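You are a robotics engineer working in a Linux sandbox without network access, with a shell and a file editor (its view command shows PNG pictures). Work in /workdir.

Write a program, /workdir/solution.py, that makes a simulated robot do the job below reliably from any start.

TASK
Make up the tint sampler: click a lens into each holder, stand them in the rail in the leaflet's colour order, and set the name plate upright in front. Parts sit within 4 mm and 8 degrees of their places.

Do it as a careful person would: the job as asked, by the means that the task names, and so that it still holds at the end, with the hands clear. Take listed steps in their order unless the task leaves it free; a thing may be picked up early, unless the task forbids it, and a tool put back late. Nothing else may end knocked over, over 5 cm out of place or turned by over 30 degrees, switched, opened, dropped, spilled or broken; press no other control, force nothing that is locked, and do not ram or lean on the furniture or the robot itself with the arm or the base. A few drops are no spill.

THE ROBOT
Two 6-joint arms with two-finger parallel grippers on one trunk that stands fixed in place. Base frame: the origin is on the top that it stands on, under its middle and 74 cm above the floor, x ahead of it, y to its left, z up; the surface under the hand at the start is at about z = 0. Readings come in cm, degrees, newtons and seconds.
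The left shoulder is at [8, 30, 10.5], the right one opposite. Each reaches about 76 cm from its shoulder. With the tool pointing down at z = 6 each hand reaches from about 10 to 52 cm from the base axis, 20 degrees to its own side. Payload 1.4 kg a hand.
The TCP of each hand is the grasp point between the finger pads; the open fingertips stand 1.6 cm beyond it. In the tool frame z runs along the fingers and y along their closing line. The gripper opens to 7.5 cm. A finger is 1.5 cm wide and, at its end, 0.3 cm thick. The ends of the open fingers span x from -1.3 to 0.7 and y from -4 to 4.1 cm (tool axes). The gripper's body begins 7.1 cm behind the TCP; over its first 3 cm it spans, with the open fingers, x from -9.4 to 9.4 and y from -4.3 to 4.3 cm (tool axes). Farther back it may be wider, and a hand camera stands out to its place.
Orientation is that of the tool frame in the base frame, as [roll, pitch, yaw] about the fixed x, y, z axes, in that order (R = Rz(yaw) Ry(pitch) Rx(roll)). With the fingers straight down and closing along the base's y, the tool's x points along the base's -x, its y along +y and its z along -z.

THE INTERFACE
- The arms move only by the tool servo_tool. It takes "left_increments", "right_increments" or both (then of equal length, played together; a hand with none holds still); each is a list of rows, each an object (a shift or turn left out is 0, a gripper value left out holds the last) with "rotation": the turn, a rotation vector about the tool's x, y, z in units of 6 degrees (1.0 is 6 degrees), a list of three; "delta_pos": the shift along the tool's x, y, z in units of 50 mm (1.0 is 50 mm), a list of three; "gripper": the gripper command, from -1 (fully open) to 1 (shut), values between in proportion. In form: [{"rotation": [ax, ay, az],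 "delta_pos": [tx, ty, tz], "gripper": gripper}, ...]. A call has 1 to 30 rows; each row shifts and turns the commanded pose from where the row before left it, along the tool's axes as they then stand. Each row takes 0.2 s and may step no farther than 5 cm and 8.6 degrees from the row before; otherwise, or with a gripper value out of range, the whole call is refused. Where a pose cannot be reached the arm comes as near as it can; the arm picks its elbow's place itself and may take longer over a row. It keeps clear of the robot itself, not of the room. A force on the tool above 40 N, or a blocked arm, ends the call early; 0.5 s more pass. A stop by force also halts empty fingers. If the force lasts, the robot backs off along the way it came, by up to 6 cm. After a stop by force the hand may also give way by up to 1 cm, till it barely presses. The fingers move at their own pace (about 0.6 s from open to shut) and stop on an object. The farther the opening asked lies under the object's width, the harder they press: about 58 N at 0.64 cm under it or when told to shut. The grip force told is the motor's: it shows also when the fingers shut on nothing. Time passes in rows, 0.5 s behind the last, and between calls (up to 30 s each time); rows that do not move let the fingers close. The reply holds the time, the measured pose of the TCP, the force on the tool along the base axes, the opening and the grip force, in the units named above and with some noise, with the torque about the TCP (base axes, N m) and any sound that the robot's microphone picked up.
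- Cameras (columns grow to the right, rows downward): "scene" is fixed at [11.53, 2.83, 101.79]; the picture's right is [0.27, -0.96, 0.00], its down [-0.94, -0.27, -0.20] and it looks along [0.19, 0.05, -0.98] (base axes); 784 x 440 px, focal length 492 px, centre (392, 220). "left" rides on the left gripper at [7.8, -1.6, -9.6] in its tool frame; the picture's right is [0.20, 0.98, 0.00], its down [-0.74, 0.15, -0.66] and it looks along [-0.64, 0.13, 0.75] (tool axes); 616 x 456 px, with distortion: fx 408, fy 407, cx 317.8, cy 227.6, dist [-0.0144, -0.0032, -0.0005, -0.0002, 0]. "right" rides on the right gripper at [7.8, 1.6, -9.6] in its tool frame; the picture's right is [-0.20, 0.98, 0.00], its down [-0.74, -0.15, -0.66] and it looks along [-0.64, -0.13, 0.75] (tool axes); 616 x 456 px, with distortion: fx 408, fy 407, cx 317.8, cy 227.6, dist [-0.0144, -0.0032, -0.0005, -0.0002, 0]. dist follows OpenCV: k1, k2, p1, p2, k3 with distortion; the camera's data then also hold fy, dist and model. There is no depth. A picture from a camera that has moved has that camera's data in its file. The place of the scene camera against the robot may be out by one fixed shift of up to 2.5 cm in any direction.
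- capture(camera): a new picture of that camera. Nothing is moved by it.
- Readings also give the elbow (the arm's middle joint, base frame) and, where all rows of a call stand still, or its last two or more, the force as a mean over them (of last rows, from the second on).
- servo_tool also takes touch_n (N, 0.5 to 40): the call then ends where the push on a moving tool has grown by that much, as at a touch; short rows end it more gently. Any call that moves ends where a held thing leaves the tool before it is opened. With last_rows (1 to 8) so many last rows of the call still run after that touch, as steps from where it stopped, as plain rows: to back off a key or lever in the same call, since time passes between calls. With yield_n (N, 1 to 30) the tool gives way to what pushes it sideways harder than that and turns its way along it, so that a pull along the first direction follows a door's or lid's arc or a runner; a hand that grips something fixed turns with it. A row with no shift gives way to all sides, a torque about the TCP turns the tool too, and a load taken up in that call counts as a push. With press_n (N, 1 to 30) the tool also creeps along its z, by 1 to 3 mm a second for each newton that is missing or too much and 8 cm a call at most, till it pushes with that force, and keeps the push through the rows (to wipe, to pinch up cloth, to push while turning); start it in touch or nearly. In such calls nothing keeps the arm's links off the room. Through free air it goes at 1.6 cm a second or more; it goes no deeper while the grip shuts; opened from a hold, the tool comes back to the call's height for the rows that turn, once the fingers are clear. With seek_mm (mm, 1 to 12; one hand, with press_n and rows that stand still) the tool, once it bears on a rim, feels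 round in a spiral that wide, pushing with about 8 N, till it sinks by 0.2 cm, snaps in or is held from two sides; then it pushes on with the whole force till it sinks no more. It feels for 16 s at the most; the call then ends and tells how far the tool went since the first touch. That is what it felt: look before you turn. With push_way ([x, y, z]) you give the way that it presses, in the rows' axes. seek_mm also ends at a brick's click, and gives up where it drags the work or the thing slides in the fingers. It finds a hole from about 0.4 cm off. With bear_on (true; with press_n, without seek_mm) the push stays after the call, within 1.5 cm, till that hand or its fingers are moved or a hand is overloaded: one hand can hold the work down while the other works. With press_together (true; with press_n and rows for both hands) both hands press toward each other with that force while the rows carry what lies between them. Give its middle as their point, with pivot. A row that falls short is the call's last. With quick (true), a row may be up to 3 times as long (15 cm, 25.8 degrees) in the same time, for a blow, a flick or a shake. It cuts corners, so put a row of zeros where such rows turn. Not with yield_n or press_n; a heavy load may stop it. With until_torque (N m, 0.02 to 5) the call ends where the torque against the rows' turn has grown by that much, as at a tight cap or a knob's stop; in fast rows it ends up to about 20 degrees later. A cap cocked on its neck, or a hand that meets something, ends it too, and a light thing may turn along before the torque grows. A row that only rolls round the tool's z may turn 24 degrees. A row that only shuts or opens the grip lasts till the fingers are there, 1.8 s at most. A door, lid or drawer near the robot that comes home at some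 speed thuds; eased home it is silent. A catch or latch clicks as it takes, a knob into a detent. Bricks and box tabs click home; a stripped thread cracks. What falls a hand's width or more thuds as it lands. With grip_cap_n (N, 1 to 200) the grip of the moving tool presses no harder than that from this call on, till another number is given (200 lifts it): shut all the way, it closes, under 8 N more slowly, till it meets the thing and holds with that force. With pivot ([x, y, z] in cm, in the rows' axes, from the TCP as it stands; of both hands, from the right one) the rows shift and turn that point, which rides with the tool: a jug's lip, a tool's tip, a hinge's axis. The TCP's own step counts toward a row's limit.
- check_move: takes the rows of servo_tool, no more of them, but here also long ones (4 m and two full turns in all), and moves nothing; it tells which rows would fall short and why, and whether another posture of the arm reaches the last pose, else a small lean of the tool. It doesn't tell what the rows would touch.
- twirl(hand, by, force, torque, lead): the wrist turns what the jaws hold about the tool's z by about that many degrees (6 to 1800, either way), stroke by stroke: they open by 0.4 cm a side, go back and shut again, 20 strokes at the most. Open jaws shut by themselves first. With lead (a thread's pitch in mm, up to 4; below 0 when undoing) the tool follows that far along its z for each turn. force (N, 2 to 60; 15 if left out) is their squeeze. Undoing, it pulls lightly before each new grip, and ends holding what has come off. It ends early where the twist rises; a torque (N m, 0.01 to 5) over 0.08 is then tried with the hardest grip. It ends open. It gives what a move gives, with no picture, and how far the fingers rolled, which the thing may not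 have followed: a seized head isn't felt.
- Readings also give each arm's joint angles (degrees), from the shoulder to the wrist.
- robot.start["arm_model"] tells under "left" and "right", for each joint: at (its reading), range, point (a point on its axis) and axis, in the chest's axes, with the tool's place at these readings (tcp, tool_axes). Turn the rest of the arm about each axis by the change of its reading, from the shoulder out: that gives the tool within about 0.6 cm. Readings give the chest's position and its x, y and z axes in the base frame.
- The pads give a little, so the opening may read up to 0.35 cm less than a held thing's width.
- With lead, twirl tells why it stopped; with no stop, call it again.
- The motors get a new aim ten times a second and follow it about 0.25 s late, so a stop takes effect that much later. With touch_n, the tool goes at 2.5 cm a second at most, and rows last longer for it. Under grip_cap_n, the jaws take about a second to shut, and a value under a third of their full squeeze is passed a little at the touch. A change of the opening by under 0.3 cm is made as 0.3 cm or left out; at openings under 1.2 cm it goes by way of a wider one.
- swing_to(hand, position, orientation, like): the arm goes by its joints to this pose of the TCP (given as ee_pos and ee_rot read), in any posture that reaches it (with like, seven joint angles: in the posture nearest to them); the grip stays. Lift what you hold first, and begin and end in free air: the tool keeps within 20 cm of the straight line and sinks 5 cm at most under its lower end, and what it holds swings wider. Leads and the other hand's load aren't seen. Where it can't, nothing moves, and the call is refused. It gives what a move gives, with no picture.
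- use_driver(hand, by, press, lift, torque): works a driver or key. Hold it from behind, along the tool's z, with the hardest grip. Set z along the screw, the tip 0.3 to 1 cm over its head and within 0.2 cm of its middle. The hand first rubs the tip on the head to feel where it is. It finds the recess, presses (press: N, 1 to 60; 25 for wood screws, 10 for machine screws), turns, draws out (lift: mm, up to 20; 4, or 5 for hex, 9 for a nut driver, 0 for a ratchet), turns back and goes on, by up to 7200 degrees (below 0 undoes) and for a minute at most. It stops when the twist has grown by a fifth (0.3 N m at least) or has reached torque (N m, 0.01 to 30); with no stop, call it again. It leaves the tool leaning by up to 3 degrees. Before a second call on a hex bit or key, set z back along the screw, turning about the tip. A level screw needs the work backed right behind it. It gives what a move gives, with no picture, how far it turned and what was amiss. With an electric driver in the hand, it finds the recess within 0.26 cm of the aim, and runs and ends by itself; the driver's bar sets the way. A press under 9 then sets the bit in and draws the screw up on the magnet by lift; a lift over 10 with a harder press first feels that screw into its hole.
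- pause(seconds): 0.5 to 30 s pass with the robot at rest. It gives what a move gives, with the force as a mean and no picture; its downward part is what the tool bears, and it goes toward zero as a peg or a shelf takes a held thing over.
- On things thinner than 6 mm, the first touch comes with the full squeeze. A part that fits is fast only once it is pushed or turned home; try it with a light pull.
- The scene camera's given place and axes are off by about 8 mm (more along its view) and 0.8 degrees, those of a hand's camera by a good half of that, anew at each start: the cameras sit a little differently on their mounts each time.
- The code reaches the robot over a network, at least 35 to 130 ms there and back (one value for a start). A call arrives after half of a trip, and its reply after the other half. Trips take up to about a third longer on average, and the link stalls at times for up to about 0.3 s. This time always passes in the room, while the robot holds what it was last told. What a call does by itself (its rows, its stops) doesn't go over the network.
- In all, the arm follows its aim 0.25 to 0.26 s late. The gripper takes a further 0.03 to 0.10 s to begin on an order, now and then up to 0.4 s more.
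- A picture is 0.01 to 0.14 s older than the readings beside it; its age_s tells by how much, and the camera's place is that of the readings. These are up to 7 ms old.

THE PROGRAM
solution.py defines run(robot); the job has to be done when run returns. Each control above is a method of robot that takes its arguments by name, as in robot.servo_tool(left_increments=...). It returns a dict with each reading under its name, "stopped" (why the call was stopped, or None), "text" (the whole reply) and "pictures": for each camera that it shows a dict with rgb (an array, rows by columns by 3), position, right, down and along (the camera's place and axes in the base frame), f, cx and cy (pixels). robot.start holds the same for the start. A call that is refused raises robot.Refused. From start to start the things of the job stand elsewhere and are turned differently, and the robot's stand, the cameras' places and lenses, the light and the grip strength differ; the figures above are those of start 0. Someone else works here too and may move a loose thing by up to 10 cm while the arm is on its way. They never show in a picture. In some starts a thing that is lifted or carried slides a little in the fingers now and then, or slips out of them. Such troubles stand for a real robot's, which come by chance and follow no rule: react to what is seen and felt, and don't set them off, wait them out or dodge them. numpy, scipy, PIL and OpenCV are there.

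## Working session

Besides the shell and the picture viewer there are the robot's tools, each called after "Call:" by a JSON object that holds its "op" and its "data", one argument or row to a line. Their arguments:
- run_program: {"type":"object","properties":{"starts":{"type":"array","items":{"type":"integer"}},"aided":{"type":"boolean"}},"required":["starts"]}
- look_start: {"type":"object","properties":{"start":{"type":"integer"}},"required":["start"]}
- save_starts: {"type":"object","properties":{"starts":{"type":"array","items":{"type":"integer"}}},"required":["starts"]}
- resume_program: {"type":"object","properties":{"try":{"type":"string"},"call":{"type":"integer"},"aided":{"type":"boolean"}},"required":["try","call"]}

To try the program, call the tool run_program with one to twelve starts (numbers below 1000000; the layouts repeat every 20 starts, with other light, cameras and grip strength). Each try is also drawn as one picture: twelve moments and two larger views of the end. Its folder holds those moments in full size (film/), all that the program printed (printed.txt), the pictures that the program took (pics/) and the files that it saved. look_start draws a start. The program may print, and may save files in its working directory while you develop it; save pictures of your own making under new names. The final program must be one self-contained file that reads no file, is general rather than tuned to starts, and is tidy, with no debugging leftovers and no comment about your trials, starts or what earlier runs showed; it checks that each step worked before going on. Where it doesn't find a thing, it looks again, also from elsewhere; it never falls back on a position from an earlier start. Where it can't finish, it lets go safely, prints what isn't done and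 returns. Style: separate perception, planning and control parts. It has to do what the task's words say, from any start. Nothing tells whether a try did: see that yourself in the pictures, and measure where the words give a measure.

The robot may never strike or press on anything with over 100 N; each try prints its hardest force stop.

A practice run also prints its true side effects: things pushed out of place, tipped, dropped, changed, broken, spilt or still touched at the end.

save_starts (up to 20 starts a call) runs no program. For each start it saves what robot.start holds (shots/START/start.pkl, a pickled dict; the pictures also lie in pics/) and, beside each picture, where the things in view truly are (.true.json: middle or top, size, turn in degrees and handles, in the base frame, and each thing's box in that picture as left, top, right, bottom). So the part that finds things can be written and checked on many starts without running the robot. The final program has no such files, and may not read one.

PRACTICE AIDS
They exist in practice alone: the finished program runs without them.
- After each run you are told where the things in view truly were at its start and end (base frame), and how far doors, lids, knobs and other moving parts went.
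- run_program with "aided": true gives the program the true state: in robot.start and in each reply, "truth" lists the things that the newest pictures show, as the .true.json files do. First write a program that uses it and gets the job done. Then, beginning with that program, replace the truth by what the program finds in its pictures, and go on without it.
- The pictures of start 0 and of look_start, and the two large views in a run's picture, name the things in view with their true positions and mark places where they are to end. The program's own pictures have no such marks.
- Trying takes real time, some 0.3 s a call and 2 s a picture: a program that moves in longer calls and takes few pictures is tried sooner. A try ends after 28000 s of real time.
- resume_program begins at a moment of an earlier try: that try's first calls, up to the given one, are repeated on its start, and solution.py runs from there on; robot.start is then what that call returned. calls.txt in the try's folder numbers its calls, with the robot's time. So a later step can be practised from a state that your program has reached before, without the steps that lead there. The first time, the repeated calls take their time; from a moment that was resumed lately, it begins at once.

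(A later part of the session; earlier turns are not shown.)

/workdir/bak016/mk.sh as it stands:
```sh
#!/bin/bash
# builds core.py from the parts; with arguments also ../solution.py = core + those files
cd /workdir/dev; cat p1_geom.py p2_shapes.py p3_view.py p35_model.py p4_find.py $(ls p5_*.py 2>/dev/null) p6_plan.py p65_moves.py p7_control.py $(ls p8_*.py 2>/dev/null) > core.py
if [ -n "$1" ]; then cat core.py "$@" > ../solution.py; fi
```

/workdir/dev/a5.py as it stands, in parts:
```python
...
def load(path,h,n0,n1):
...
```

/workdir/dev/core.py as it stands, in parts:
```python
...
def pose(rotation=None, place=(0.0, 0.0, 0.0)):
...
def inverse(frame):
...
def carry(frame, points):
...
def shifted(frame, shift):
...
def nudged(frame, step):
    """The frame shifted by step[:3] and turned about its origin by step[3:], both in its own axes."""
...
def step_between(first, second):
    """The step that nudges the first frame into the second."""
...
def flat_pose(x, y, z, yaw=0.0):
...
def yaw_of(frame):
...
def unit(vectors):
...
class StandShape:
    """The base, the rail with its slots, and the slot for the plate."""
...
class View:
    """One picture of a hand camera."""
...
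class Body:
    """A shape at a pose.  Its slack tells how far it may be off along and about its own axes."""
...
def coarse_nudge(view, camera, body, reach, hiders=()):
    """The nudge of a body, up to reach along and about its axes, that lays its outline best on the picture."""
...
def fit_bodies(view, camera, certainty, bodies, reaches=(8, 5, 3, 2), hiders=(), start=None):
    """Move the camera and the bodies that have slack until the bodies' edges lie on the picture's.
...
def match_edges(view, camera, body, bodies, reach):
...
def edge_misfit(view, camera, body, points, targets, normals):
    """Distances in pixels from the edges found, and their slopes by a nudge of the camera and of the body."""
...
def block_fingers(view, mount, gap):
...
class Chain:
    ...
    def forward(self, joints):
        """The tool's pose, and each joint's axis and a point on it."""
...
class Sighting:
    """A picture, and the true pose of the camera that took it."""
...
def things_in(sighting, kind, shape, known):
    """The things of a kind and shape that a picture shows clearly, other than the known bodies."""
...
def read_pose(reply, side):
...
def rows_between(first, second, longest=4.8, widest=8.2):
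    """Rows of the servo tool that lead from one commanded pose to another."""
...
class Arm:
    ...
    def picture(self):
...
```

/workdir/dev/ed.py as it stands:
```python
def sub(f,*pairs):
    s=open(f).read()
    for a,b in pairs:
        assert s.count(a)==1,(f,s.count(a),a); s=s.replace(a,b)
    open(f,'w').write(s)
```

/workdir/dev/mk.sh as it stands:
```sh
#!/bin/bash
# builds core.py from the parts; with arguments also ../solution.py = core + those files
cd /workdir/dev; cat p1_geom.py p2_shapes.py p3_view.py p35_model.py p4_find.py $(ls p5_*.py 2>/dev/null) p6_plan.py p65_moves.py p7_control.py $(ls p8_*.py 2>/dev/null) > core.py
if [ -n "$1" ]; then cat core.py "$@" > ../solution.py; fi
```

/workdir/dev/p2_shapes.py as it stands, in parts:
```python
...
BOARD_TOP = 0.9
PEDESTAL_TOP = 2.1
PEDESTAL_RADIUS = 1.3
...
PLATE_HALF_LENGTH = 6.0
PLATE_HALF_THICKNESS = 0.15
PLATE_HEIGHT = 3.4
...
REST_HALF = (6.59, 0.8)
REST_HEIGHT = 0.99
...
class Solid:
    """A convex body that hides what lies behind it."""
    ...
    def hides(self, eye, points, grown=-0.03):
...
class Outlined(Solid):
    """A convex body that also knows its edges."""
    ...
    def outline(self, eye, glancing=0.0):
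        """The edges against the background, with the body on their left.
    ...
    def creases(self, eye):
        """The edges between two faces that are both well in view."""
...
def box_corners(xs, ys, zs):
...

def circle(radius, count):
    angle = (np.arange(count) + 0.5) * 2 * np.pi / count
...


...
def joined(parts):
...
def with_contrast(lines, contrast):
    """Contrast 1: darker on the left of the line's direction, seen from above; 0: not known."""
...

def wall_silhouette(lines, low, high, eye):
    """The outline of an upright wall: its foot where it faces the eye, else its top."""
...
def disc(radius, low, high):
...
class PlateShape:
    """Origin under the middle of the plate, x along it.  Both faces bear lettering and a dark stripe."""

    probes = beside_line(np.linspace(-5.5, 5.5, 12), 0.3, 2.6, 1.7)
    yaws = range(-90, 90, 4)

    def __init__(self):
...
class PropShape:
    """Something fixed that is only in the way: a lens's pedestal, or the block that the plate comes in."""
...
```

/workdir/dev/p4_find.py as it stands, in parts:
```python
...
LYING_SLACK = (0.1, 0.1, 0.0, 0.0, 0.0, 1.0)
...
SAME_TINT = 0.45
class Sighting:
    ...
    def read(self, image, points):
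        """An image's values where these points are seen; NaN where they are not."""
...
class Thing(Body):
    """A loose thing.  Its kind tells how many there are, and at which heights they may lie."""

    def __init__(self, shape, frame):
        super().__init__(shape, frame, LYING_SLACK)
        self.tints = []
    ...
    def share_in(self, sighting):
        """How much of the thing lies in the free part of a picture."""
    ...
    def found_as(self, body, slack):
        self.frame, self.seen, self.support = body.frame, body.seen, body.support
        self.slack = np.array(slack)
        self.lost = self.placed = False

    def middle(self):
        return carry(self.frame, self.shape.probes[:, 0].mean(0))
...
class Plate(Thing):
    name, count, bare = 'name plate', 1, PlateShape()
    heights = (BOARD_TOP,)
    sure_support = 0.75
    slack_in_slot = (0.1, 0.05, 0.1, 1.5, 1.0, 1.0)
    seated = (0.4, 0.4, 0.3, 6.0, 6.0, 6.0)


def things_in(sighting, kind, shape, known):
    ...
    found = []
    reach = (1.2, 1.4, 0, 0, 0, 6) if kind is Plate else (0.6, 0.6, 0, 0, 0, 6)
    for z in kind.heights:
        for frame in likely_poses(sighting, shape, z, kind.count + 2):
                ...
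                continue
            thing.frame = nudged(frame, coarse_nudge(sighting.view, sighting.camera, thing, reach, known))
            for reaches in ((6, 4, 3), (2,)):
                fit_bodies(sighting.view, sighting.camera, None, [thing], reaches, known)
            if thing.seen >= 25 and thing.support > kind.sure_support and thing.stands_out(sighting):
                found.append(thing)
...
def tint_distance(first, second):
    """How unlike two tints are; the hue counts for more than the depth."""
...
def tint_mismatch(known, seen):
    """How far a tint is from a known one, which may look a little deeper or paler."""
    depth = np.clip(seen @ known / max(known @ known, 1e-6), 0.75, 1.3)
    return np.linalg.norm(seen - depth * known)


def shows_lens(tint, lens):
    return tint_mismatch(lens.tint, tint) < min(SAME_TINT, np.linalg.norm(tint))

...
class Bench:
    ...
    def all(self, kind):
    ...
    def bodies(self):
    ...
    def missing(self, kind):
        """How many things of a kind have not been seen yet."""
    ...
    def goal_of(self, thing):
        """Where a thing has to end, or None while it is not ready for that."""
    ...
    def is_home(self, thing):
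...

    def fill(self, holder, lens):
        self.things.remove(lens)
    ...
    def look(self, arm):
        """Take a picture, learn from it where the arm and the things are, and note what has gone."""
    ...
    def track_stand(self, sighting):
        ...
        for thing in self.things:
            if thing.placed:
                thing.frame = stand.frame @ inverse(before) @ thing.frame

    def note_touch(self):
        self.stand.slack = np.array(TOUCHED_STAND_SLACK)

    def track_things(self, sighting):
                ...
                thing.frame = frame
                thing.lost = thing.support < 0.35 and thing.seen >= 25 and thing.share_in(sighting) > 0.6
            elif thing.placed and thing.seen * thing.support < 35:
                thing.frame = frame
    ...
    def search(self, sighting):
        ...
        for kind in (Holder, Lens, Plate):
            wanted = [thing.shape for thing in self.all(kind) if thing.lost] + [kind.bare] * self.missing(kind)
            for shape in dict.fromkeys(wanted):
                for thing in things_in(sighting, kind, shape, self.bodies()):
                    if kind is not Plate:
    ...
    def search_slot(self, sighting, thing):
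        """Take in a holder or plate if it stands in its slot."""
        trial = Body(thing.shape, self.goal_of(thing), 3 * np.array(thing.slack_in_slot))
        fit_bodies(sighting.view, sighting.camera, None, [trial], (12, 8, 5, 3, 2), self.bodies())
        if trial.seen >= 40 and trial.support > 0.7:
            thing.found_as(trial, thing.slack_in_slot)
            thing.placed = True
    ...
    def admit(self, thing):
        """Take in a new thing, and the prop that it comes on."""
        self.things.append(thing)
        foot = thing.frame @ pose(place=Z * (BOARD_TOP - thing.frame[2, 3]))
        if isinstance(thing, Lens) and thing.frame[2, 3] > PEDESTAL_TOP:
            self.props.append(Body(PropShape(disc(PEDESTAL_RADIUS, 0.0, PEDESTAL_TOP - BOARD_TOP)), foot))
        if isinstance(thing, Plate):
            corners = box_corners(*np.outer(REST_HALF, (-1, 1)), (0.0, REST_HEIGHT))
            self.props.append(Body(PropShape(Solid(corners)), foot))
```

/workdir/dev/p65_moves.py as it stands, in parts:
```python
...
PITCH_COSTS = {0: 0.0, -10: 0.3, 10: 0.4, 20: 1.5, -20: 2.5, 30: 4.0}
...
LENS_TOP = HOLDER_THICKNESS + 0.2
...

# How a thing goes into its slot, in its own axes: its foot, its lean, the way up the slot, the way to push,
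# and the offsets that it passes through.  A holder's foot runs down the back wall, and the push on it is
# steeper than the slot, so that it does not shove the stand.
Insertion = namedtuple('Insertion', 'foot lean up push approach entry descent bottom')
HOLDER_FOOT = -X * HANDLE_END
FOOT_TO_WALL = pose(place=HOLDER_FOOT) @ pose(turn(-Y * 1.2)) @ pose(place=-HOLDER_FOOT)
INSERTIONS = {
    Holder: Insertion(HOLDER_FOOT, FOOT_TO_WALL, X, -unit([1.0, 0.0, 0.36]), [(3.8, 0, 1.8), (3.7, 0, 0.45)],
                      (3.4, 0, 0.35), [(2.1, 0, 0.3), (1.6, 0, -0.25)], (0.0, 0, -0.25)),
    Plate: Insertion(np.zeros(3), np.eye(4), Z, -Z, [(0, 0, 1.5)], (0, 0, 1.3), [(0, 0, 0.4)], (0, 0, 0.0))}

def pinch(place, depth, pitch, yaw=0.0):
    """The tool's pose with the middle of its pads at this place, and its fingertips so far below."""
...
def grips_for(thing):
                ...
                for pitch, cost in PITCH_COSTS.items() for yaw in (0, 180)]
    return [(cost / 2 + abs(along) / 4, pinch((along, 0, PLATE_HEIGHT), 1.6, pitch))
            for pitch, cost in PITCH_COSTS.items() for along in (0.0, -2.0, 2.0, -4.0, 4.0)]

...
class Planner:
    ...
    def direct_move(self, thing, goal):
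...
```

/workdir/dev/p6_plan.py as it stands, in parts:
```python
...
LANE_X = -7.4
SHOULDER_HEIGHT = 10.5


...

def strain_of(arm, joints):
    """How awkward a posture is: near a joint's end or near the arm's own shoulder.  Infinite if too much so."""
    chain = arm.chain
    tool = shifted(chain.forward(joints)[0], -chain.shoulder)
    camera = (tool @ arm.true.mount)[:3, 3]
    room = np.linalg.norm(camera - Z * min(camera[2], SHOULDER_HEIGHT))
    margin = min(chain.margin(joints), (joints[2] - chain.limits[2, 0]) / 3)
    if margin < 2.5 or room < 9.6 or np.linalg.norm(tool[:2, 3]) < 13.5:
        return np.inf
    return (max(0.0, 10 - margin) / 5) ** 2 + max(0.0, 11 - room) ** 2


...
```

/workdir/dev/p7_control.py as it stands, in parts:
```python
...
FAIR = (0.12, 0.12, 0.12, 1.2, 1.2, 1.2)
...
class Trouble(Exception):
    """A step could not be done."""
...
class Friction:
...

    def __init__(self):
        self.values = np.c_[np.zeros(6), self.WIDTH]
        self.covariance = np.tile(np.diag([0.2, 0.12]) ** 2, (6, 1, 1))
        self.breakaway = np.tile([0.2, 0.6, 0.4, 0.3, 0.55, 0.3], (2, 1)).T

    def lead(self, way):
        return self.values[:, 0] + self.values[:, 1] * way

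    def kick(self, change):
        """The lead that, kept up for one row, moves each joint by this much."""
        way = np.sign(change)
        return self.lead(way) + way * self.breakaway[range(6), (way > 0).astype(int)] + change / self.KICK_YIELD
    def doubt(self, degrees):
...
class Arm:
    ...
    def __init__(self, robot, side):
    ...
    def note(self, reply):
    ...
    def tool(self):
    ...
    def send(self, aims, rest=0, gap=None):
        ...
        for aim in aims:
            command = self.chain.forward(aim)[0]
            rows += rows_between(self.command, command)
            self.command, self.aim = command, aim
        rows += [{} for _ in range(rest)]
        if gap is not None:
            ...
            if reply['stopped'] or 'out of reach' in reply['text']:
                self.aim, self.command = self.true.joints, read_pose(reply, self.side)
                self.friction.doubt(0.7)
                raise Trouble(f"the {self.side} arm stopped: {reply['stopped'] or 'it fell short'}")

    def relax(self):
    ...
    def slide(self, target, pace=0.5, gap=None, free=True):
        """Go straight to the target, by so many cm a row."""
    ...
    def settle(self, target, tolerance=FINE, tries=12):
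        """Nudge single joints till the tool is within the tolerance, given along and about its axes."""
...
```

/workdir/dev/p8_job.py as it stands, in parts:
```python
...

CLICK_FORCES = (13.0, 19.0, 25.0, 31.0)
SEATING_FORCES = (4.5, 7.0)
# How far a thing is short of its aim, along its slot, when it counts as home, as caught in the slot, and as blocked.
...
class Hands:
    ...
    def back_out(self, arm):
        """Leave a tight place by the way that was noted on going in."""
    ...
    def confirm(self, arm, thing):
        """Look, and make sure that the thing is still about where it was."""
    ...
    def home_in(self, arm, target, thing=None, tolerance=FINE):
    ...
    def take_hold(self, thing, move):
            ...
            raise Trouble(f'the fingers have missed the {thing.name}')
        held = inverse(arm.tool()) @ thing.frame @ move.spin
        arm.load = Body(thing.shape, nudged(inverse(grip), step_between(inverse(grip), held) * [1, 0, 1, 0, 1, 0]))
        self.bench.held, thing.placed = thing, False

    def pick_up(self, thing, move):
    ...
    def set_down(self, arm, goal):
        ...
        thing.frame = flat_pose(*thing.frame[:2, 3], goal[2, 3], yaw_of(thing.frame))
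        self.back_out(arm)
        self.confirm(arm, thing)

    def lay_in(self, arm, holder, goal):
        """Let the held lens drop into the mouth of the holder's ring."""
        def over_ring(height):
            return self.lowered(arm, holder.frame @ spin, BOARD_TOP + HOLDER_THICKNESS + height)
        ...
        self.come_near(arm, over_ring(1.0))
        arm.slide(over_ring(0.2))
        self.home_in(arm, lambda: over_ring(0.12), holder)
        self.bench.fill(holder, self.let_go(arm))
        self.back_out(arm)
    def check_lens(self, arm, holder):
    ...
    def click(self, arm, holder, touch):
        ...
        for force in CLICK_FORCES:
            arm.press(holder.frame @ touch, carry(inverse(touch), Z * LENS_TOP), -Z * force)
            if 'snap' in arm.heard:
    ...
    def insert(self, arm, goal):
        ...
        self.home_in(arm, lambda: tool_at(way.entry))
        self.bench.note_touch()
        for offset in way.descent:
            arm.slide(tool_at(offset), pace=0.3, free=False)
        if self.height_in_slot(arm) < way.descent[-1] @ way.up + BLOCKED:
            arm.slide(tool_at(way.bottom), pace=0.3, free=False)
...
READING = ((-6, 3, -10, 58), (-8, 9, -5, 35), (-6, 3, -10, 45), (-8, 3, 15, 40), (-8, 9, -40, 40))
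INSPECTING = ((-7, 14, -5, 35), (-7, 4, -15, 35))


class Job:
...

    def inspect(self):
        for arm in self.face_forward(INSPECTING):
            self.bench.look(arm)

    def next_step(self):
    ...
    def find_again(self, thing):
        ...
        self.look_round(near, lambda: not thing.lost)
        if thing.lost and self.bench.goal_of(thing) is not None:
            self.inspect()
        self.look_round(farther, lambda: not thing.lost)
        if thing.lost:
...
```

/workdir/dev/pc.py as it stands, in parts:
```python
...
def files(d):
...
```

Call:
{"op": "run_program", "data": {
  "starts": [203],
  "aided": true
}}

```text
start 203: the program ran to its end; ended at 11 s after 245 calls; force stops 0; side effects: none; picture: runs/018_start203/film.png
truly, at the start (base frame, cm): black lens holder middle [23.7, 27.1, 1.3], turned -87.0 degrees; black lens holder middle [23.7, 19.0, 1.3], turned -94.0 degrees; black lens holder middle [23.7, 10.3, 1.3], turned -88.0 degrees; black lens holder middle [23.7, 2.0, 1.3], turned -90.0 degrees; black lens holder middle [23.7, -6.3, 1.3], turned -93.0 degrees; black lens holder middle [23.7, -15.0, 1.3], turned -86.0 degrees; black lens holder middle [23.7, -23.1, 1.3], turned -92.0 degrees; cream name plate middle [23.5, -32.5, 2.6], turned 0.0 degrees; yellow lens middle [41.0, 36.5, 2.3], turned -90.0 degrees; orange lens middle [41.0, -25.0, 2.3], turned -90.0 degrees; pink lens middle [33.5, 29.0, 2.3], turned -90.0 degrees; purple lens middle [33.5, -32.5, 2.3], turned -90.0 degrees; blue lens middle [41.0, 29.0, 2.3], turned -90.0 degrees; green lens middle [33.5, -25.0, 2.3], turned -90.0 degrees; grey lens middle [33.5, 36.5, 2.3], turned -90.0 degrees; tint sampler leaflet middle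 [58.6, 11.5, 13.3], turned -93.0 degrees
truly, at the end (base frame, cm): black lens holder middle [23.7, 27.1, 1.3], turned -87.0 degrees; black lens holder middle [23.7, 19.0, 1.3], turned -94.0 degrees; black lens holder middle [23.7, 10.3, 1.3], turned -88.0 degrees; black lens holder middle [23.7, 2.0, 1.3], turned -90.0 degrees; black lens holder middle [23.7, -6.3, 1.3], turned -93.0 degrees; black lens holder middle [23.7, -15.0, 1.3], turned -86.0 degrees; black lens holder middle [23.7, -23.1, 1.3], turned -92.0 degrees; cream name plate middle [23.5, -32.5, 2.6], turned 0.0 degrees; yellow lens middle [41.0, 36.5, 2.3], turned -90.0 degrees; orange lens middle [41.0, -25.0, 2.3], turned -90.0 degrees; pink lens middle [33.5, 29.0, 2.3], turned -90.0 degrees; purple lens middle [33.5, -32.5, 2.3], turned -90.0 degrees; blue lens middle [41.0, 29.0, 2.3], turned -90.0 degrees; green lens middle [33.5, -25.0, 2.3], turned -90.0 degrees; grey lens middle [33.5, 36.5, 2.3], turned -90.0 degrees; tint sampler leaflet middle [58.6, 11.5, 13.3], turned -93.0 degrees
every row is in reach
right hand would fall short: row 1 (row 1: the arm would meet the robot's body; short by 4.5 cm and 0.0 degrees; no clear posture reaches the last pose from here; it does with the tool turned by [-21.0, 21.0, 0.0] degrees about the base axes)
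```

```bash
cd /workdir/dev; export OMP_NUM_THREADS=1; python3 - <<'E'
import pickle,numpy as np,core as S
np.set_printoptions(precision=1,suppress=True,linewidth=200)
o=pickle.load(open('../runs/018_start203/probe.pkl','rb'))
k=0
for y,yaw in ((30,0),(23,19),(23,-20),(15,45),(15,0),(37,-20),(5,40)):
    s=''
    for z,pitch in ((2.5,0),(2.5,10),(2.5,20),(6,20),(2.5,30)):
        g=o[k:k+7]; k+=7
        ok=[T for _,T,t in g if t.startswith('every')]; bad=[(T[0,3],t) for _,T,t in g if not t.startswith('every')]
        if ok:
            T=min(ok,key=lambda T:T[0,3]); c=S.carry(T,(7.8,1.6,-9.6)); why=max(bad)[1].split('(row 1: ')[1].split(';')[0][-14:] if bad else ''
            s+=f' | {T[0,3]:.1f} cam{c} {why}'
    print(y,yaw,s)
E
```

```text
30 0  | 22.1 cam[ 14.3 -28.4  12.1] e robot's body | 24.2 cam[ 14.9 -28.4  10.6] e robot's body | 25.9 cam[ 15.3 -28.4   8.9] e robot's body | 25.1 cam[ 14.4 -28.4  12.4] e robot's body | 26.4 cam[ 14.9 -28.4   6.9] e robot's body
23 19  | 19.2 cam[ 11.3 -24.   12.1] e robot's body | 22.7 cam[ 13.3 -24.5  10.6] e robot's body | 24.5 cam[ 14.  -24.9   8.9] e robot's body | 23.3 cam[ 12.8 -24.9  12.4] e robot's body | 25.2 cam[ 13.8 -25.2   6.9] e robot's body
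23 -20  | 15.1 cam[  8.3 -18.8  12.1] e robot's body | 16.0 cam[  7.7 -18.3  10.6] e robot's body | 16.8 cam[  7.4 -17.9   8.9] e robot's body | 16.5 cam[  7.  -17.9  12.4] e robot's body | 17.2 cam[  6.8 -17.5   6.9] e robot's body
15 45  | 12.2 cam[  5.5 -19.4  12.1]  | 12.2 cam[  4.4 -20.5  10.6]  | 19.0 cam[ 10.4 -21.4   8.9] e robot's body | 12.2 cam[  3.5 -21.4  12.4]  | 20.2 cam[ 10.9 -22.    6.9] e robot's body
15 0  | 12.2 cam[  4.4 -13.4  12.1]  | 12.2 cam[  2.8 -13.4  10.6]  | 12.2 cam[  1.6 -13.4   8.9]  | 12.2 cam[  1.6 -13.4  12.4]  | 12.5 cam[  1.  -13.4   6.9] e robot's body
37 -20  | 20.8 cam[ 14.  -32.8  12.1] e robot's body | 23.0 cam[ 14.8 -32.3  10.6] e robot's body | 24.9 cam[ 15.5 -31.9   8.9] e robot's body | 24.0 cam[ 14.6 -31.9  12.4] e robot's body | 25.2 cam[ 14.9 -31.5   6.9] e robot's body
5 40  | 12.2 cam[ 5.2 -8.8 12.1]  | 12.2 cam[ 4.  -9.8 10.6]  | 12.2 cam[  3.  -10.6   8.9]  | 12.2 cam[  3.  -10.6  12.4]  | 12.2 cam[  2.3 -11.2   6.9] 
```

```bash
cd /workdir/dev; cat > probe.py <<'E'

def run(robot):
    s=robot.start
    def show(n,r): print(n,r['right_ee_pos'],r['right_ee_rot'],r['right_joint angles'],r['clock'],'short' in r['text'])
    show('start',s)
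    r=robot.swing_to(hand='right',position=s['right_ee_pos'],orientation=s['right_ee_rot'],like=s['right_joint angles']); show('swing',r); print(r['text'][:160])
    T=read_pose(s,'right')
    r=robot.servo_tool(right_increments=rows_between(T,shifted(T,Z*4))+[{},{}]); show('up4',r)
    r=robot.servo_tool(right_increments=rows_between(shifted(T,Z*4),shifted(T,Z*4+X*8))+[{},{}]); show('fwd8',r)
    r=robot.servo_tool(right_increments=rows_between(shifted(T,Z*4+X*8),shifted(T,Z*4+X*4))+[{},{}]); show('back4',r)
E
./mk.sh probe.py
```

```text
(no output)
```

Call:
{"op": "resume_program", "data": {
  "try": "017_start203",
  "call": 714
}}

```text
start 203: the program ran to its end; ended at 1428 s after 4 calls; force stops 0; side effects: none; picture: runs/019_start203/film.png
truly, at the start (base frame, cm): black lens holder middle [23.7, 27.1, 1.3], turned -87.0 degrees; black lens holder middle [23.7, 19.0, 1.3], turned -94.0 degrees; black lens holder middle [23.7, 10.3, 1.3], turned -88.0 degrees; black lens holder middle [23.7, 2.0, 1.3], turned -90.0 degrees; black lens holder middle [23.7, -6.3, 1.3], turned -93.0 degrees; black lens holder middle [23.7, -15.0, 1.3], turned -86.0 degrees; black lens holder middle [23.7, -23.1, 1.3], turned -92.0 degrees; cream name plate middle [23.5, -32.5, 2.6], turned 0.0 degrees; yellow lens middle [41.0, 36.5, 2.3], turned -90.0 degrees; orange lens middle [41.0, -25.0, 2.3], turned -90.0 degrees; pink lens middle [33.5, 29.0, 2.3], turned -90.0 degrees; purple lens middle [33.5, -32.5, 2.3], turned -90.0 degrees; blue lens middle [41.0, 29.0, 2.3], turned -90.0 degrees; green lens middle [33.5, -25.0, 2.3], turned -90.0 degrees; grey lens middle [33.5, 36.5, 2.3], turned -90.0 degrees; tint sampler leaflet middle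 [58.6, 11.5, 13.3], turned -93.0 degrees
truly, at the end (base frame, cm): black lens holder middle [23.7, 27.1, 1.3], turned -87.0 degrees; black lens holder middle [23.7, 19.0, 1.3], turned -94.0 degrees; black lens holder middle [23.7, 10.3, 1.3], turned -88.0 degrees; black lens holder middle [23.7, 2.0, 1.3], turned -90.0 degrees; black lens holder middle [23.7, -6.3, 1.3], turned -93.0 degrees; black lens holder middle [23.7, -15.0, 1.3], turned -86.0 degrees; black lens holder middle [24.0, -23.2, 1.3], turned -92.0 degrees; cream name plate middle [23.5, -32.5, 2.6], turned 0.0 degrees; yellow lens middle [41.0, 36.5, 2.3], turned -90.0 degrees; orange lens middle [41.0, -25.0, 2.3], turned -90.0 degrees; pink lens middle [26.4, 18.8, 1.7], turned -116.0 degrees; purple lens middle [33.5, -32.5, 2.3], turned -90.0 degrees; blue lens middle [41.0, 29.0, 2.3], turned -90.0 degrees; green lens middle [26.6, -23.3, 1.7], turned -76.0 degrees; grey lens middle [33.5, 36.5, 2.3], turned -90.0 degrees; lens sample board middle [31.0, 2.0, 1.1], turned -90.0 degrees
start [26.29, -22.66, 4.28] [179.0, 23.0, -161.5] [19.2, -22.4, 0.0, 141.8, 37.5, 89.3, 0.6] 1423.1 True
swing [26.4, -22.69, 4.36] [179.1, 23.2, -161.5] [19.1, -22.4, 0.0, 141.6, 37.5, 89.4, 0.6] 1423.9 False
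clock: 1423.9
left_ee_pos: [27.33, 37.62, 12.25]
left_ee_rot: [179.7, 15.5, -164.7]
left_force: [0.0, -0.7, 0.4]
left_moment: [0.0, 0.01, 0.03]
left_finger_gap:
up4 [26.31, -22.76, 7.88] [179.1, 22.7, -161.5] [19.0, -24.0, 0.0, 134.3, 46.9, 89.4, 0.5] 1425.1 False
fwd8 [33.74, -22.99, 8.14] [179.2, 22.4, -162.0] [13.4, -7.0, 0.0, 121.5, 43.3, 87.5, -4.3] 1426.4 False
back4 [30.9, -22.97, 8.55] [179.2, 23.6, -161.2] [14.8, -14.5, 0.0, 126.8, 44.3, 87.6, -3.6] 1427.6 False
```

```bash
cd /workdir/dev; cat > e1.py <<'E'
from ed import sub
sub('p2_shapes.py',
('''    """Origin under the middle of the plate, x along it.  Both faces bear lettering and a dark stripe."""
''','''    """Origin under the middle of the plate, x along it.  Both faces bear lettering and a dark stripe.

    At first the plate stands in a wooden rest, which shows its place better than its own thin ends do.
    """
'''),
('''    def __init__(self):
        length, thickness = np.array([-1, 1]) * PLATE_HALF_LENGTH, np.array([-1, 1]) * PLATE_HALF_THICKNESS
        self.solids = [Outlined(box_corners(length, thickness, (0, PLATE_HEIGHT)), 0.15)]

    def edges(self, eye):
        points, ways = self.solids[0].creases(eye)
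        at_ends = np.abs(ways[:, 0]) < 0.5
        points, ways = joined([self.solids[0].outline(eye), (points[at_ends], ways[at_ends])])
        above_rest = points[:, 2] > REST_HEIGHT + 0.3
        parts = [with_contrast((points[above_rest], ways[above_rest]), 0)]
''','''    def __init__(self, in_rest):
        self.plate = Outlined(block_corners((PLATE_HALF_LENGTH, PLATE_HALF_THICKNESS), PLATE_HEIGHT), 0.1)
        self.rest = Outlined(block_corners(REST_HALF, REST_HEIGHT), 0.15) if in_rest else None
        self.solids = [self.plate] + [self.rest] * in_rest

    def edges(self, eye):
        points, ways = self.plate.creases(eye)
        at_ends = np.abs(ways[:, 0]) < 0.5
        parts = [with_contrast(joined([self.plate.outline(eye), (points[at_ends], ways[at_ends])]), 0)]
        if self.rest:
            parts = [unhidden(parts[0], eye, self.rest), unhidden(with_contrast(self.rest.outline(eye), 1), eye, self.plate)]
'''),
('''def circle(radius, count):''','''def block_corners(half, height):
    return box_corners(*np.outer(half, (-1, 1)), (0.0, height))


def circle(radius, count):'''),
('''def wall_silhouette(''','''def unhidden(lines, eye, solid):
    seen = ~solid.hides(eye, lines[0], 0.08)
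    return tuple(column[seen] for column in lines)


def wall_silhouette('''),
)
sub('p4_find.py',
('''        self.frame, self.seen, self.support = body.frame, body.seen, body.support
''','''        self.shape, self.frame, self.seen, self.support = body.shape, body.frame, body.seen, body.support
'''),
('''    def middle(self):''','''    def looks(self):
        """The shapes that it may have when it is found again."""
        return [self.shape]

    def middle(self):'''),
('''    name, count, bare = 'name plate', 1, PlateShape()
''','''    name, count, bare, free = 'name plate', 1, PlateShape(True), PlateShape(False)
'''),
('''    seated = (0.4, 0.4, 0.3, 6.0, 6.0, 6.0)
''','''    seated = (0.3, 0.3, 0.25, 6.0, 2.5, 3.0)

    def looks(self):
        return [self.bare, self.free]
'''),
('''    reach = (1.2, 1.4, 0, 0, 0, 6) if kind is Plate else (0.6, 0.6, 0, 0, 0, 6)
''','''    searches = [(1.2, 1.4, 0, 0, 0, 6), (2.0, 0.3, 0, 0, 0, 0)] if kind is Plate else [(0.6, 0.6, 0, 0, 0, 6)]
'''),
('''            thing.frame = nudged(frame, coarse_nudge(sighting.view, sighting.camera, thing, reach, known))
            for reaches in ((6, 4, 3), (2,)):
                fit_bodies(sighting.view, sighting.camera, None, [thing], reaches, known)
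''','''            for reach in searches:
                thing.frame = nudged(thing.frame, coarse_nudge(sighting.view, sighting.camera, thing, reach, known))
                for reaches in ((6, 4, 3), (2,)):
                    fit_bodies(sighting.view, sighting.camera, None, [thing], reaches, known)
'''),
('''    depth = np.clip(seen @ known / max(known @ known, 1e-6), 0.75, 1.3)
    return np.linalg.norm(seen - depth * known)
''','''    return tint_distance(seen, np.outer(np.linspace(0.75, 1.3, 12), known)).min()
'''),
('''min(SAME_TINT, np.linalg.norm(tint))''','''min(SAME_TINT, tint_distance(tint, 0.0))'''),
('''    def fill(self, holder, lens):''','''    def take(self, thing):
        """Note that a thing is held.  The plate leaves its rest behind."""
        if thing.shape is Plate.bare:
            self.props.append(Body(PropShape(thing.shape.rest), thing.frame))
            thing.shape = Plate.free
        self.held, thing.placed = thing, False

    def fill(self, holder, lens):'''),
('''            wanted = [thing.shape for thing in self.all(kind) if thing.lost] + [kind.bare] * self.missing(kind)
            for shape in dict.fromkeys(wanted):
''','''            lost = [shape for thing in self.all(kind) if thing.lost for shape in thing.looks()]
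            for shape in dict.fromkeys(lost + [kind.bare] * self.missing(kind)):
'''),
('''        """Take in a holder or plate if it stands in its slot."""
        trial = Body(thing.shape, self.goal_of(thing), 3 * np.array(thing.slack_in_slot))
        fit_bodies(sighting.view, sighting.camera, None, [trial], (12, 8, 5, 3, 2), self.bodies())
        if trial.seen >= 40 and trial.support > 0.7:
''','''        """Take in a holder or plate if it stands in its slot.  The plate has to be seen whole and from its face."""
        view, camera = sighting.view, sighting.camera
        trial = Thing(thing.looks()[-1], self.goal_of(thing))
        trial.slack = 3 * np.array(thing.slack_in_slot)
        if isinstance(thing, Plate):
            if abs(unit(carry(inverse(trial.frame), camera[:3, 3]))[1]) < 0.35 or trial.share_in(sighting) < 0.9:
                return
            trial.frame = nudged(trial.frame, coarse_nudge(view, camera, trial, (1.5, 0, 0.9, 0, 7, 0), self.bodies()))
        fit_bodies(view, camera, None, [trial], (12, 8, 5, 3, 2), self.bodies())
        if trial.seen >= 40 and trial.support > 0.7:
'''),
('''        """Take in a new thing, and the prop that it comes on."""
        self.things.append(thing)
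        foot = thing.frame @ pose(place=Z * (BOARD_TOP - thing.frame[2, 3]))
        if isinstance(thing, Lens) and thing.frame[2, 3] > PEDESTAL_TOP:
            self.props.append(Body(PropShape(disc(PEDESTAL_RADIUS, 0.0, PEDESTAL_TOP - BOARD_TOP)), foot))
        if isinstance(thing, Plate):
            corners = box_corners(*np.outer(REST_HALF, (-1, 1)), (0.0, REST_HEIGHT))
            self.props.append(Body(PropShape(Solid(corners)), foot))
''','''        """Take in a new thing, and the pedestal that a lens comes on."""
        self.things.append(thing)
        if isinstance(thing, Lens) and thing.frame[2, 3] > PEDESTAL_TOP:
            self.props.append(Body(PropShape(disc(PEDESTAL_RADIUS, BOARD_TOP, PEDESTAL_TOP)), flat_pose(*thing.frame[:2, 3], 0.0)))
'''),
('''                thing.lost = thing.support < 0.35 and thing.seen >= 25 and thing.share_in(sighting) > 0.6
''','''                thing.lost = thing.support < 0.35 and thing.seen >= 25 and thing.share_in(sighting) > 0.6
'''),
)
sub('p6_plan.py',
('''SHOULDER_HEIGHT = 10.5
''','''SHOULDER_HEIGHT = 8.5
LEAST_SHOULDER_ROOM = 9.7
'''),
('''def strain_of(arm, joints):''','''def shoulder_room(arm, tool):
    """The way from an arm's shoulder to the camera on its hand, for a pose of the tool as the motors read it."""
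    camera = carry(tool, (7.8, -1.6 * arm.outward, -9.6)) - arm.chain.shoulder
    return camera - Z * min(camera[2], SHOULDER_HEIGHT)


def strain_of(arm, joints):'''),
('''    tool = shifted(chain.forward(joints)[0], -chain.shoulder)
    camera = (tool @ arm.true.mount)[:3, 3]
    room = np.linalg.norm(camera - Z * min(camera[2], SHOULDER_HEIGHT))
''','''    tool = chain.forward(joints)[0]
    room = np.linalg.norm(shoulder_room(arm, tool)) - LEAST_SHOULDER_ROOM
'''),
('''    if margin < 2.5 or room < 9.6 or np.linalg.norm(tool[:2, 3]) < 13.5:
        return np.inf
    return (max(0.0, 10 - margin) / 5) ** 2 + max(0.0, 11 - room) ** 2
''','''    if margin < 2.5 or room < 0.6 or np.linalg.norm((tool[:3, 3] - chain.shoulder)[:2]) < 13.5:
        return np.inf
    return (max(0.0, 10 - margin) / 5) ** 2 + max(0.0, 2.2 - room) ** 2
'''))
sub('p65_moves.py',
('''# How a thing goes into its slot, in its own axes: its foot, its lean, the way up the slot, the way to push,
# and the offsets that it passes through.  A holder's foot runs down the back wall, and the push on it is
# steeper than the slot, so that it does not shove the stand.
Insertion = namedtuple('Insertion', 'foot lean up push approach entry descent bottom')
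''','''# Where along the plate it may be gripped, and the cost: near its end, the hand's camera sees that end.
PLATE_GRIP_COSTS = {-2.0: 0.0, -3.0: 0.3, -1.0: 1.0, 0.0: 3.0, 2.0: 5.0, 4.0: 5.0}

# How a thing goes into its slot, in its own axes: its foot, its lean, the way up the slot, the way to push,
# and the offsets that it passes through.  A holder's foot runs down the back wall, and the push on it is
# steeper than the slot, so that it does not shove the stand.
Insertion = namedtuple('Insertion', 'foot lean up push approach entry mouth descent bottom')
'''),
('''[(3.8, 0, 1.8), (3.7, 0, 0.45)],
                      (3.4, 0, 0.35), [(2.1, 0, 0.3), (1.6, 0, -0.25)], (0.0, 0, -0.25)),
    Plate: Insertion(np.zeros(3), np.eye(4), Z, -Z, [(0, 0, 1.5)], (0, 0, 1.3), [(0, 0, 0.4)], (0, 0, 0.0))}''',
'''[(3.8, 0, 1.8), (3.65, 0, 0.55)],
                      (3.3, 0, 0.45), (2.7, 0, 0.45), [(2.1, 0, 0.3), (1.6, 0, -0.25)], (0.0, 0, -0.25)),
    Plate: Insertion(np.zeros(3), np.eye(4), Z, -Z, [(0, 0, 1.7)],
                     (0, 0, 1.3), (0, 0, 0.75), [(0, 0, 0.3)], (0, 0, 0.0))}'''),
('''    return [(cost / 2 + abs(along) / 4, pinch((along, 0, PLATE_HEIGHT), 1.6, pitch))
            for pitch, cost in PITCH_COSTS.items() for along in (0.0, -2.0, 2.0, -4.0, 4.0)]''',
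'''    return [(cost / 2 + extra, pinch((along, 0, PLATE_HEIGHT), 1.6, pitch))
            for pitch, cost in PITCH_COSTS.items() for along, extra in PLATE_GRIP_COSTS.items()]'''))
sub('p7_control.py',
('''            command = self.chain.forward(aim)[0]
''','''            command = self.chain.forward(aim)[0]
            room = shoulder_room(self, command)
            command = shifted(command, unit(room) * max(0.0, LEAST_SHOULDER_ROOM - np.linalg.norm(room)))
'''),
('''                self.aim, self.command = self.true.joints, read_pose(reply, self.side)
                self.friction.doubt(0.7)
                raise Trouble(f"the {self.side} arm stopped: {reply['stopped'] or 'it fell short'}")
''','''                self.start_afresh(reply)
                raise Trouble(f"the {self.side} arm stopped: {reply['stopped'] or 'it fell short'}")

    def start_afresh(self, reply):
        """Make the measured pose the commanded one.  A stop does that by itself, falling short does not."""
        self.aim, self.command = self.true.joints, read_pose(reply, self.side)
        self.friction.doubt(0.7)
        if not reply['stopped']:
            position, orientation, joints = (reply[f'{self.side}_{name}'] for name in ('ee_pos', 'ee_rot', 'joint angles'))
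            with contextlib.suppress(self.robot.Refused):
                self.note(self.robot.swing_to(hand=self.side, position=position, orientation=orientation, like=joints))
'''))
sub('p8_job.py',
('''CLICK_FORCES = (13.0, 19.0, 25.0, 31.0)
''','''# Pushes on a lens till it snaps in: straight down, then round in a circle to free an edge that has caught.
CLICK_FORCES = [(0, 0, -15), (0, 0, -20), (0, 0, -26), (4, 0, -12), (0, 4, -12), (-4, 0, -12), (0, -4, -12), (0, 0, -22)]
'''),
('''        held = inverse(arm.tool()) @ thing.frame @ move.spin
        arm.load = Body(thing.shape, nudged(inverse(grip), step_between(inverse(grip), held) * [1, 0, 1, 0, 1, 0]))
        self.bench.held, thing.placed = thing, False
''','''        self.bench.take(thing)
        held = inverse(arm.tool()) @ thing.frame @ move.spin
        arm.load = Body(thing.shape, nudged(inverse(grip), step_between(inverse(grip), held) * [1, 0, 1, 0, 1, 0]))
'''),
('''        arm.slide(over_ring(0.2))
        self.home_in(arm, lambda: over_ring(0.12), holder)
''','''        arm.slide(over_ring(0.3))
        self.home_in(arm, lambda: over_ring(0.22), holder)
'''),
('''carry(inverse(touch), Z * LENS_TOP), -Z * force)''','''carry(inverse(touch), Z * LENS_TOP), np.array(force, float))'''),
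('''        self.back_out(arm)
        self.check_lens(arm, holder)
        if not holder.clicked:
            raise Trouble('the lens has not clicked')
''','''        self.back_out(arm)
        if not holder.clicked:
            self.check_lens(arm, holder)
            raise Trouble('the lens has not clicked')
        self.confirm(arm, holder)
'''),
('''        self.bench.note_touch()
        for offset in way.descent:
''','''        self.bench.note_touch()
        arm.settle(tool_at(way.mouth), FAIR, 3)
        for offset in way.descent:
'''),
('''        self.back_out(arm)
        self.look(arm)
        if not self.bench.is_home(thing):
            raise Trouble(f'the {thing.name} is not seen to be home')
''','''        self.back_out(arm)
        self.look(arm)
'''),
('''INSPECTING = ((-7, 14, -5, 35), (-7, 4, -15, 35))
''','''INSPECTING = ((-9, 2, -5, 15), (-7, 14, -5, 35), (-7, 4, -15, 35))
'''),
('''    def inspect(self):
        for arm in self.face_forward(INSPECTING):
            self.bench.look(arm)
''','''    def inspect(self, is_done=lambda: False):
        arms = self.face_forward(INSPECTING)
        while not is_done() and (arm := next(arms, None)):
            self.bench.look(arm)
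'''),
('''        if thing.placed:
            return self.hands.push_home(thing, self.planner.direct_move(thing, goal))
        move = self.fetch(thing, goal)
        if move is not None:
            self.hands.insert(move.arm, move.goal)
''','''        if thing.placed and isinstance(thing, Holder):
            self.hands.push_home(thing, self.planner.direct_move(thing, goal))
        elif move := self.fetch(thing, goal):
            self.hands.insert(move.arm, move.goal)
        else:
            return
        self.inspect(lambda: not thing.lost)
        if not self.bench.is_home(thing):
            raise Trouble(f'the {thing.name} is not seen to be home')
'''),
('''        if thing.lost and self.bench.goal_of(thing) is not None:
            self.inspect()
''','''        if self.bench.goal_of(thing) is not None:
            self.inspect(lambda: not thing.lost)
'''),
)
E
python3 e1.py && ./mk.sh && grep -n "placed" p4_find.py p8_job.py p65_moves.py
```

```text
p4_find.py:93:        self.placed = False
p4_find.py:116:        self.lost = self.placed = False
p4_find.py:297:        return thing.placed and not thing.lost and any(
p4_find.py:306:        self.held, thing.placed = thing, False
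p4_find.py:373:            if thing.placed:
p4_find.py:387:            elif thing.placed and thing.seen * thing.support < 35:
p4_find.py:427:            thing.placed = True
p8_job.py:394:        if thing.placed and isinstance(thing, Holder):
```

```bash
cd /workdir/dev; export OMP_NUM_THREADS=1 OPENBLAS_NUM_THREADS=1; cat > t9.py <<'E'
import sys,glob,pickle,numpy as np,pc,core as S,time
np.set_printoptions(precision=2,suppress=True,linewidth=200)
for d in sorted(glob.glob('../runs/'+sys.argv[1]+'*')):
    F,log=pc.files(d); R=pickle.load(open(d+'/looks.pkl','rb')); out=[]; t0=time.time(); n=0
    for r in R[:int(sys.argv[2])]:
        if not r['ok']: continue
        v=S.View(pc.picture(F,log,r['call'])); S.block_fingers(v,r['mount'],r['gap']); g=S.Sighting(v,r['tool']@r['mount']); n+=1
        P=S.Plate(S.Plate.bare,S.flat_pose(-15,-34.5,0.9)); sh=P.share_in(g)
        f=S.things_in(g,S.Plate,S.Plate.bare,[S.Body(S.StandShape(),np.eye(4))])
        if f or sh>0.5: out.append(f"{r['call']}({sh:.1f}):"+' '.join(f'{t.frame[:2,3]-[-15,-34.5]}{S.yaw_of(t.frame):.1f} s{t.support:.2f}/{t.seen}' for t in f))
    print(d[-3:],'%.1fs'%((time.time()-t0)/n),' | '.join(out),flush=True)
E
python3 t9.py 017 10
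```

```text
200 0.5s 16(0.8):[2.4  0.06]-0.2 s0.77/221 | 18(0.9):[-0.03  0.02]-0.0 s0.95/194
201 0.5s 16(1.0):[0.1  0.01]-0.1 s0.98/245 | 18(1.0):[0.13 0.01]0.0 s0.97/231 | 37(1.0):[13.22 42.85]-90.1 s0.95/41 | 45(1.0):
202 0.5s 16(1.0):[ 0.19 -0.02]0.1 s0.95/239 | 18(1.0):[0.11 0.02]0.1 s0.95/231 | 45(0.7):
203 0.5s 18(0.9):[-0.05  0.05]-0.1 s0.98/208 | 20(1.0):[-0.12  0.  ]-0.0 s0.98/225 | 39(0.3):[13.22 44.24]-90.0 s0.97/39 | 47(0.8):
204 0.6s 16(1.0):[0.05 0.03]-0.2 s0.98/229 | 18(1.0):[-0.04  0.03]-0.1 s0.98/223 | 37(0.6):[13.21 44.5 ]-90.1 s1.00/39 | 45(0.8):
205 0.5s 16(0.8):[ 0.17 -0.02]0.1 s0.88/161 | 18(1.0):[0.05 0.02]0.1 s0.95/221 | 45(0.9):
206 0.5s 16(0.9):[-0.34  0.04]-0.1 s0.92/196 | 18(1.0):[0.09 0.04]0.0 s0.90/229 | 37(0.2):[13.21 44.12]-90.0 s0.98/42
207 0.5s 16(0.8):[0.02 0.04]-0.2 s0.99/184 | 18(1.0):[-0.    0.04]-0.1 s0.96/219 | 45(0.8):
208 0.5s 16(1.0):[0.07 0.02]-0.1 s0.99/217 | 18(1.0):[0.16 0.02]0.1 s0.97/220
209 0.6s 16(1.0):[ 0.18 -0.02]0.2 s0.96/223 | 18(1.0):[0.13 0.01]0.1 s1.00/228 | 45(0.8):
210 0.4s 16(1.0):[ 0.13 -0.03]0.1 s0.97/233 | 18(1.0):[0.15 0.02]0.1 s0.95/215 | 45(1.0):
211 0.4s 16(1.0):[0.17 0.  ]-0.1 s0.97/243 | 18(1.0):[ 0.14 -0.01]0.1 s0.97/228 | 45(0.9):
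```

```bash
cd /workdir/dev; export OMP_NUM_THREADS=1 OPENBLAS_NUM_THREADS=1; cat > t10.py <<'E'
import sys,glob,pickle,numpy as np,pc,core as S
from scipy.optimize import least_squares
np.set_printoptions(precision=3,suppress=True,linewidth=200)
data=[]
for d in sorted(glob.glob('../runs/017*')):
    F,log=pc.files(d); R=pickle.load(open(d+'/looks.pkl','rb'))
    for r in R:
        if r['held']=='name plate': break
        if not r['ok'] or r['held']: continue
        cam=r['tool']@r['mount']
        if np.linalg.norm(cam[:3,3]-[-15,-34.5,2])>26: continue
        v=S.View(pc.picture(F,log,r['call'])); S.block_fingers(v,r['mount'],r['gap']); g=S.Sighting(v,cam)
        P=S.Plate(S.Plate.bare,S.flat_pose(-15,-34.5,0.9)); P.slack=np.array([.3,.1,0,0,0,1])
        if P.share_in(g)<0.5: continue
        S.fit_bodies(v,cam,None,[P],(6,4,3,2))
        if P.support<0.8: continue
        pts,tg,nm=S.match_edges(v,cam,P,[],2); v.smooth=v.rgb=v.paleness=None
        data.append((d[-3:],r['call'],v,cam,P,pts,tg,nm))
print(len(data))
def deform(pts,p):
    q=pts.copy(); rest=(np.abs(pts[:,1])>0.2)|(np.abs(pts[:,0])>6.3)
    q[rest,0]*=1+p[0]/6.59; q[rest,1]*=1+p[1]/0.8; top=pts[:,2]/0.99; q[rest,2]+=(p[2]*top+p[3]*(1-top))[rest]
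    q[~rest,0]=q[~rest,0]*(1+p[4]/6)+p[5]; q[~rest,2]+=p[6]
    return q
def res(p,show=False):
    out=[]
    for s,c,v,cam,P,pts,tg,nm in data:
        m,_,J=S.edge_misfit(v,cam,P,deform(pts,p),tg,nm); J=J[:,[0,1,5]]; w=np.ones(len(m))
        for _ in range(3):
            x=-np.linalg.solve(J.T@(w[:,None]*J)+np.diag([1,1,.1]),J.T@(w*m)); e=m+J@x; w=1/(1+(e/0.6)**2)**2
        out.append(e)
        if show and cam[2,3]<19: print(s,c,cam[:3,3].round(0),(P.frame[:2,3]+x[:2]-[-15,-34.5]).round(2),end=' | ')
    return np.concatenate(out)
r=least_squares(res,np.zeros(7),loss='cauchy',f_scale=0.5,diff_step=None,x_scale=0.05); print(r.x,r.cost,0.125*np.log1p((res(np.zeros(7))/.5)**2).sum()); res(r.x,True)
E
python3 t10.py
```

```text
106
[ 0.071  0.009 -0.188 -0.237  0.046 -0.018 -0.193] 629.3647206204689 781.4782859555386
200 103 [-19. -26.  16.] [ 0.12 -0.04] | 200 501 [-24. -23.  16.] [ 0.1  -0.14] | 200 504 [-24. -23.  13.] [-0.12 -0.2 ] | 200 565 [-25. -33.  15.] [0.19 0.03] | 201 67 [-19. -24.  15.] [ 0.24 -0.17] | 201 73 [-19. -24.  15.] [ 0.24 -0.19] | 201 268 [-23. -23.  15.] [ 0.09 -0.2 ] | 201 273 [-23. -23.  12.] [-0.07 -0.22] | 201 599 [-23. -33.  15.] [0.28 0.  ] | 202 76 [-19. -24.  15.] [ 0.15 -0.21] | 202 83 [-19. -24.  15.] [ 0.18 -0.17] | 202 296 [-24. -23.  15.] [ 0.13 -0.21] | 202 299 [-24. -23.  12.] [-0.02 -0.21] | 203 683 [-20. -26.  15.] [ 0.22 -0.12] | 203 695 [-20. -26.  15.] [ 0.23 -0.13] | 203 707 [-20. -26.  15.] [ 0.21 -0.11] | 204 98 [-19. -26.  15.] [ 0.2  -0.13] | 204 104 [-20. -26.  16.] [ 0.2  -0.13] | 204 385 [-24. -23.  15.] [ 0.27 -0.18] | 204 391 [-24. -24.  12.] [ 0.16 -0.24] | 204 476 [-27. -33.  14.] [0.19 0.01] | 204 483 [-27. -33.  11.] [ 0.37 -0.03] | 204 486 [-27. -33.  11.] [ 0.39 -0.04] | 204 488 [-27. -33.  11.] [ 0.42 -0.02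] | 206 223 [-19. -28.  16.] [ 0.11 -0.07] | 206 225 [-19. -28.  14.] [ 0.16 -0.05] | 206 229 [-19. -28.  16.] [ 0.13 -0.08] | 206 382 [-21. -21.  13.] [ 0.1  -0.27] | 206 586 [-21. -33.  16.] [0.17 0.04] | 206 592 [-21. -33.  13.] [0.22 0.01] | 207 105 [-19. -27.  15.] [ 0.16 -0.06] | 207 353 [-24. -23.  15.] [ 0.13 -0.16] | 207 359 [-24. -23.  12.] [-0.1  -0.23] | 207 596 [-21. -33.  14.] [0.22 0.03] | 207 602 [-21. -33.  11.] [0.31 0.01] | 208 98 [-19. -25.  16.] [ 0.17 -0.13] | 208 318 [-23. -23.  16.] [ 0.06 -0.15] | 208 322 [-23. -23.  13.] [-0.12 -0.24] | 209 76 [-19. -22.  15.] [ 0.23 -0.21] | 209 78 [-19. -22.  13.] [ 0.23 -0.25] | 209 82 [-19. -22.  15.] [ 0.22 -0.24] | 209 280 [-24. -24.  15.] [ 0.15 -0.2 ] | 209 284 [-24. -24.  12.] [ 0.04 -0.27] | 209 649 [-25. -34.  17.] [0.22 0.06] | 209 654 [-24. -33.  14.] [0.28 0.02] | 210 189 [-20. -25.  16.] [ 0.16 -0.19] | 210 191 [-20. -25.  14.] [ 0.17 -0.16] | 210 195 [-20. -25.  16.] [ 0.13 -0.16] | 210 370 [-24. -23.  16.] [ 0.13 -0.2 ] | 210 373 [-24. -24.  13.] [ 0.3  -0.23] | 210 562 [-27. -33.  16.] [0.22 0.03] | 210 570 [-26. -33.  13.] [0.2  0.01] | 211 262 [-19. -24.  15.] [ 0.24 -0.22] | 211 523 [-22. -23.  16.] [ 0.14 -0.17] | 211 538 [-22. -23.  13.] [ 0.05 -0.29] | 211 551 [-22. -23.  13.] [ 0.08 -0.22] | 211 564 [-22. -23.  13.] [ 0.14 -0.22] | 211 694 [-23. -33.  16.] [0.22 0.02] | 211 698 [-23. -33.  14.] [ 0.24 -0.01] | 
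```

```bash
cd /workdir/dev; export OMP_NUM_THREADS=1 OPENBLAS_NUM_THREADS=1; sed -i 's/; q\[~rest,2\]+=p\[6\]//; s/np.zeros(7)/np.zeros(6)/g; s/if show and cam\[2,3\]<19:/if show and cam[1,3]<-31 and cam[2,3]<19:/' t10.py; python3 t10.py
```

```text
106
[-0.007 -0.001  0.025  0.017 -0.026 -0.022] 707.6901621753279 781.4782859555386
200 565 [-25. -33.  15.] [-0.01  0.06] | 201 599 [-23. -33.  15.] [0.1  0.03] | 204 476 [-27. -33.  14.] [-0.    0.03] | 204 483 [-27. -33.  11.] [0.14 0.01] | 204 486 [-27. -33.  11.] [ 0.18 -0.01] | 204 488 [-27. -33.  11.] [0.2  0.01] | 206 586 [-21. -33.  16.] [0.05 0.07] | 206 592 [-21. -33.  13.] [0.05 0.04] | 207 596 [-21. -33.  14.] [0.06 0.06] | 207 602 [-21. -33.  11.] [0.07 0.05] | 209 649 [-25. -34.  17.] [0.08 0.07] | 209 654 [-24. -33.  14.] [0.14 0.04] | 210 562 [-27. -33.  16.] [0.06 0.05] | 210 570 [-26. -33.  13.] [0.03 0.04] | 211 694 [-23. -33.  16.] [0.11 0.04] | 211 698 [-23. -33.  14.] [0.12 0.02] | 
```

```bash
cd /workdir/dev; python3 - <<'E'
from ed import sub
sub('p4_find.py',
("    sure_support = 0.75\n","    sure_support, least_seen = 0.85, 80\n"),
("""    def __init__(self, shape, frame):
        super().__init__(shape, frame, LYING_SLACK)""","""    least_seen = 25

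    def __init__(self, shape, frame):
        super().__init__(shape, frame, LYING_SLACK)"""),
("thing.seen >= 25 and thing.support > kind.sure_support","thing.seen >= kind.least_seen and thing.support > kind.sure_support"))
E
cat > only_plate.py <<'E'

_ns=Job.next_step
def _ns2(s):
    for t in s.bench.things:
        if not isinstance(t,Plate): t.troubles=99
    return _ns(s)
Job.next_step=_ns2; ROUNDS=1
E
./mk.sh spy.py only_plate.py; python3 -c "import ast;ast.parse(open('../solution.py').read())"
```

```text
(no output)
```

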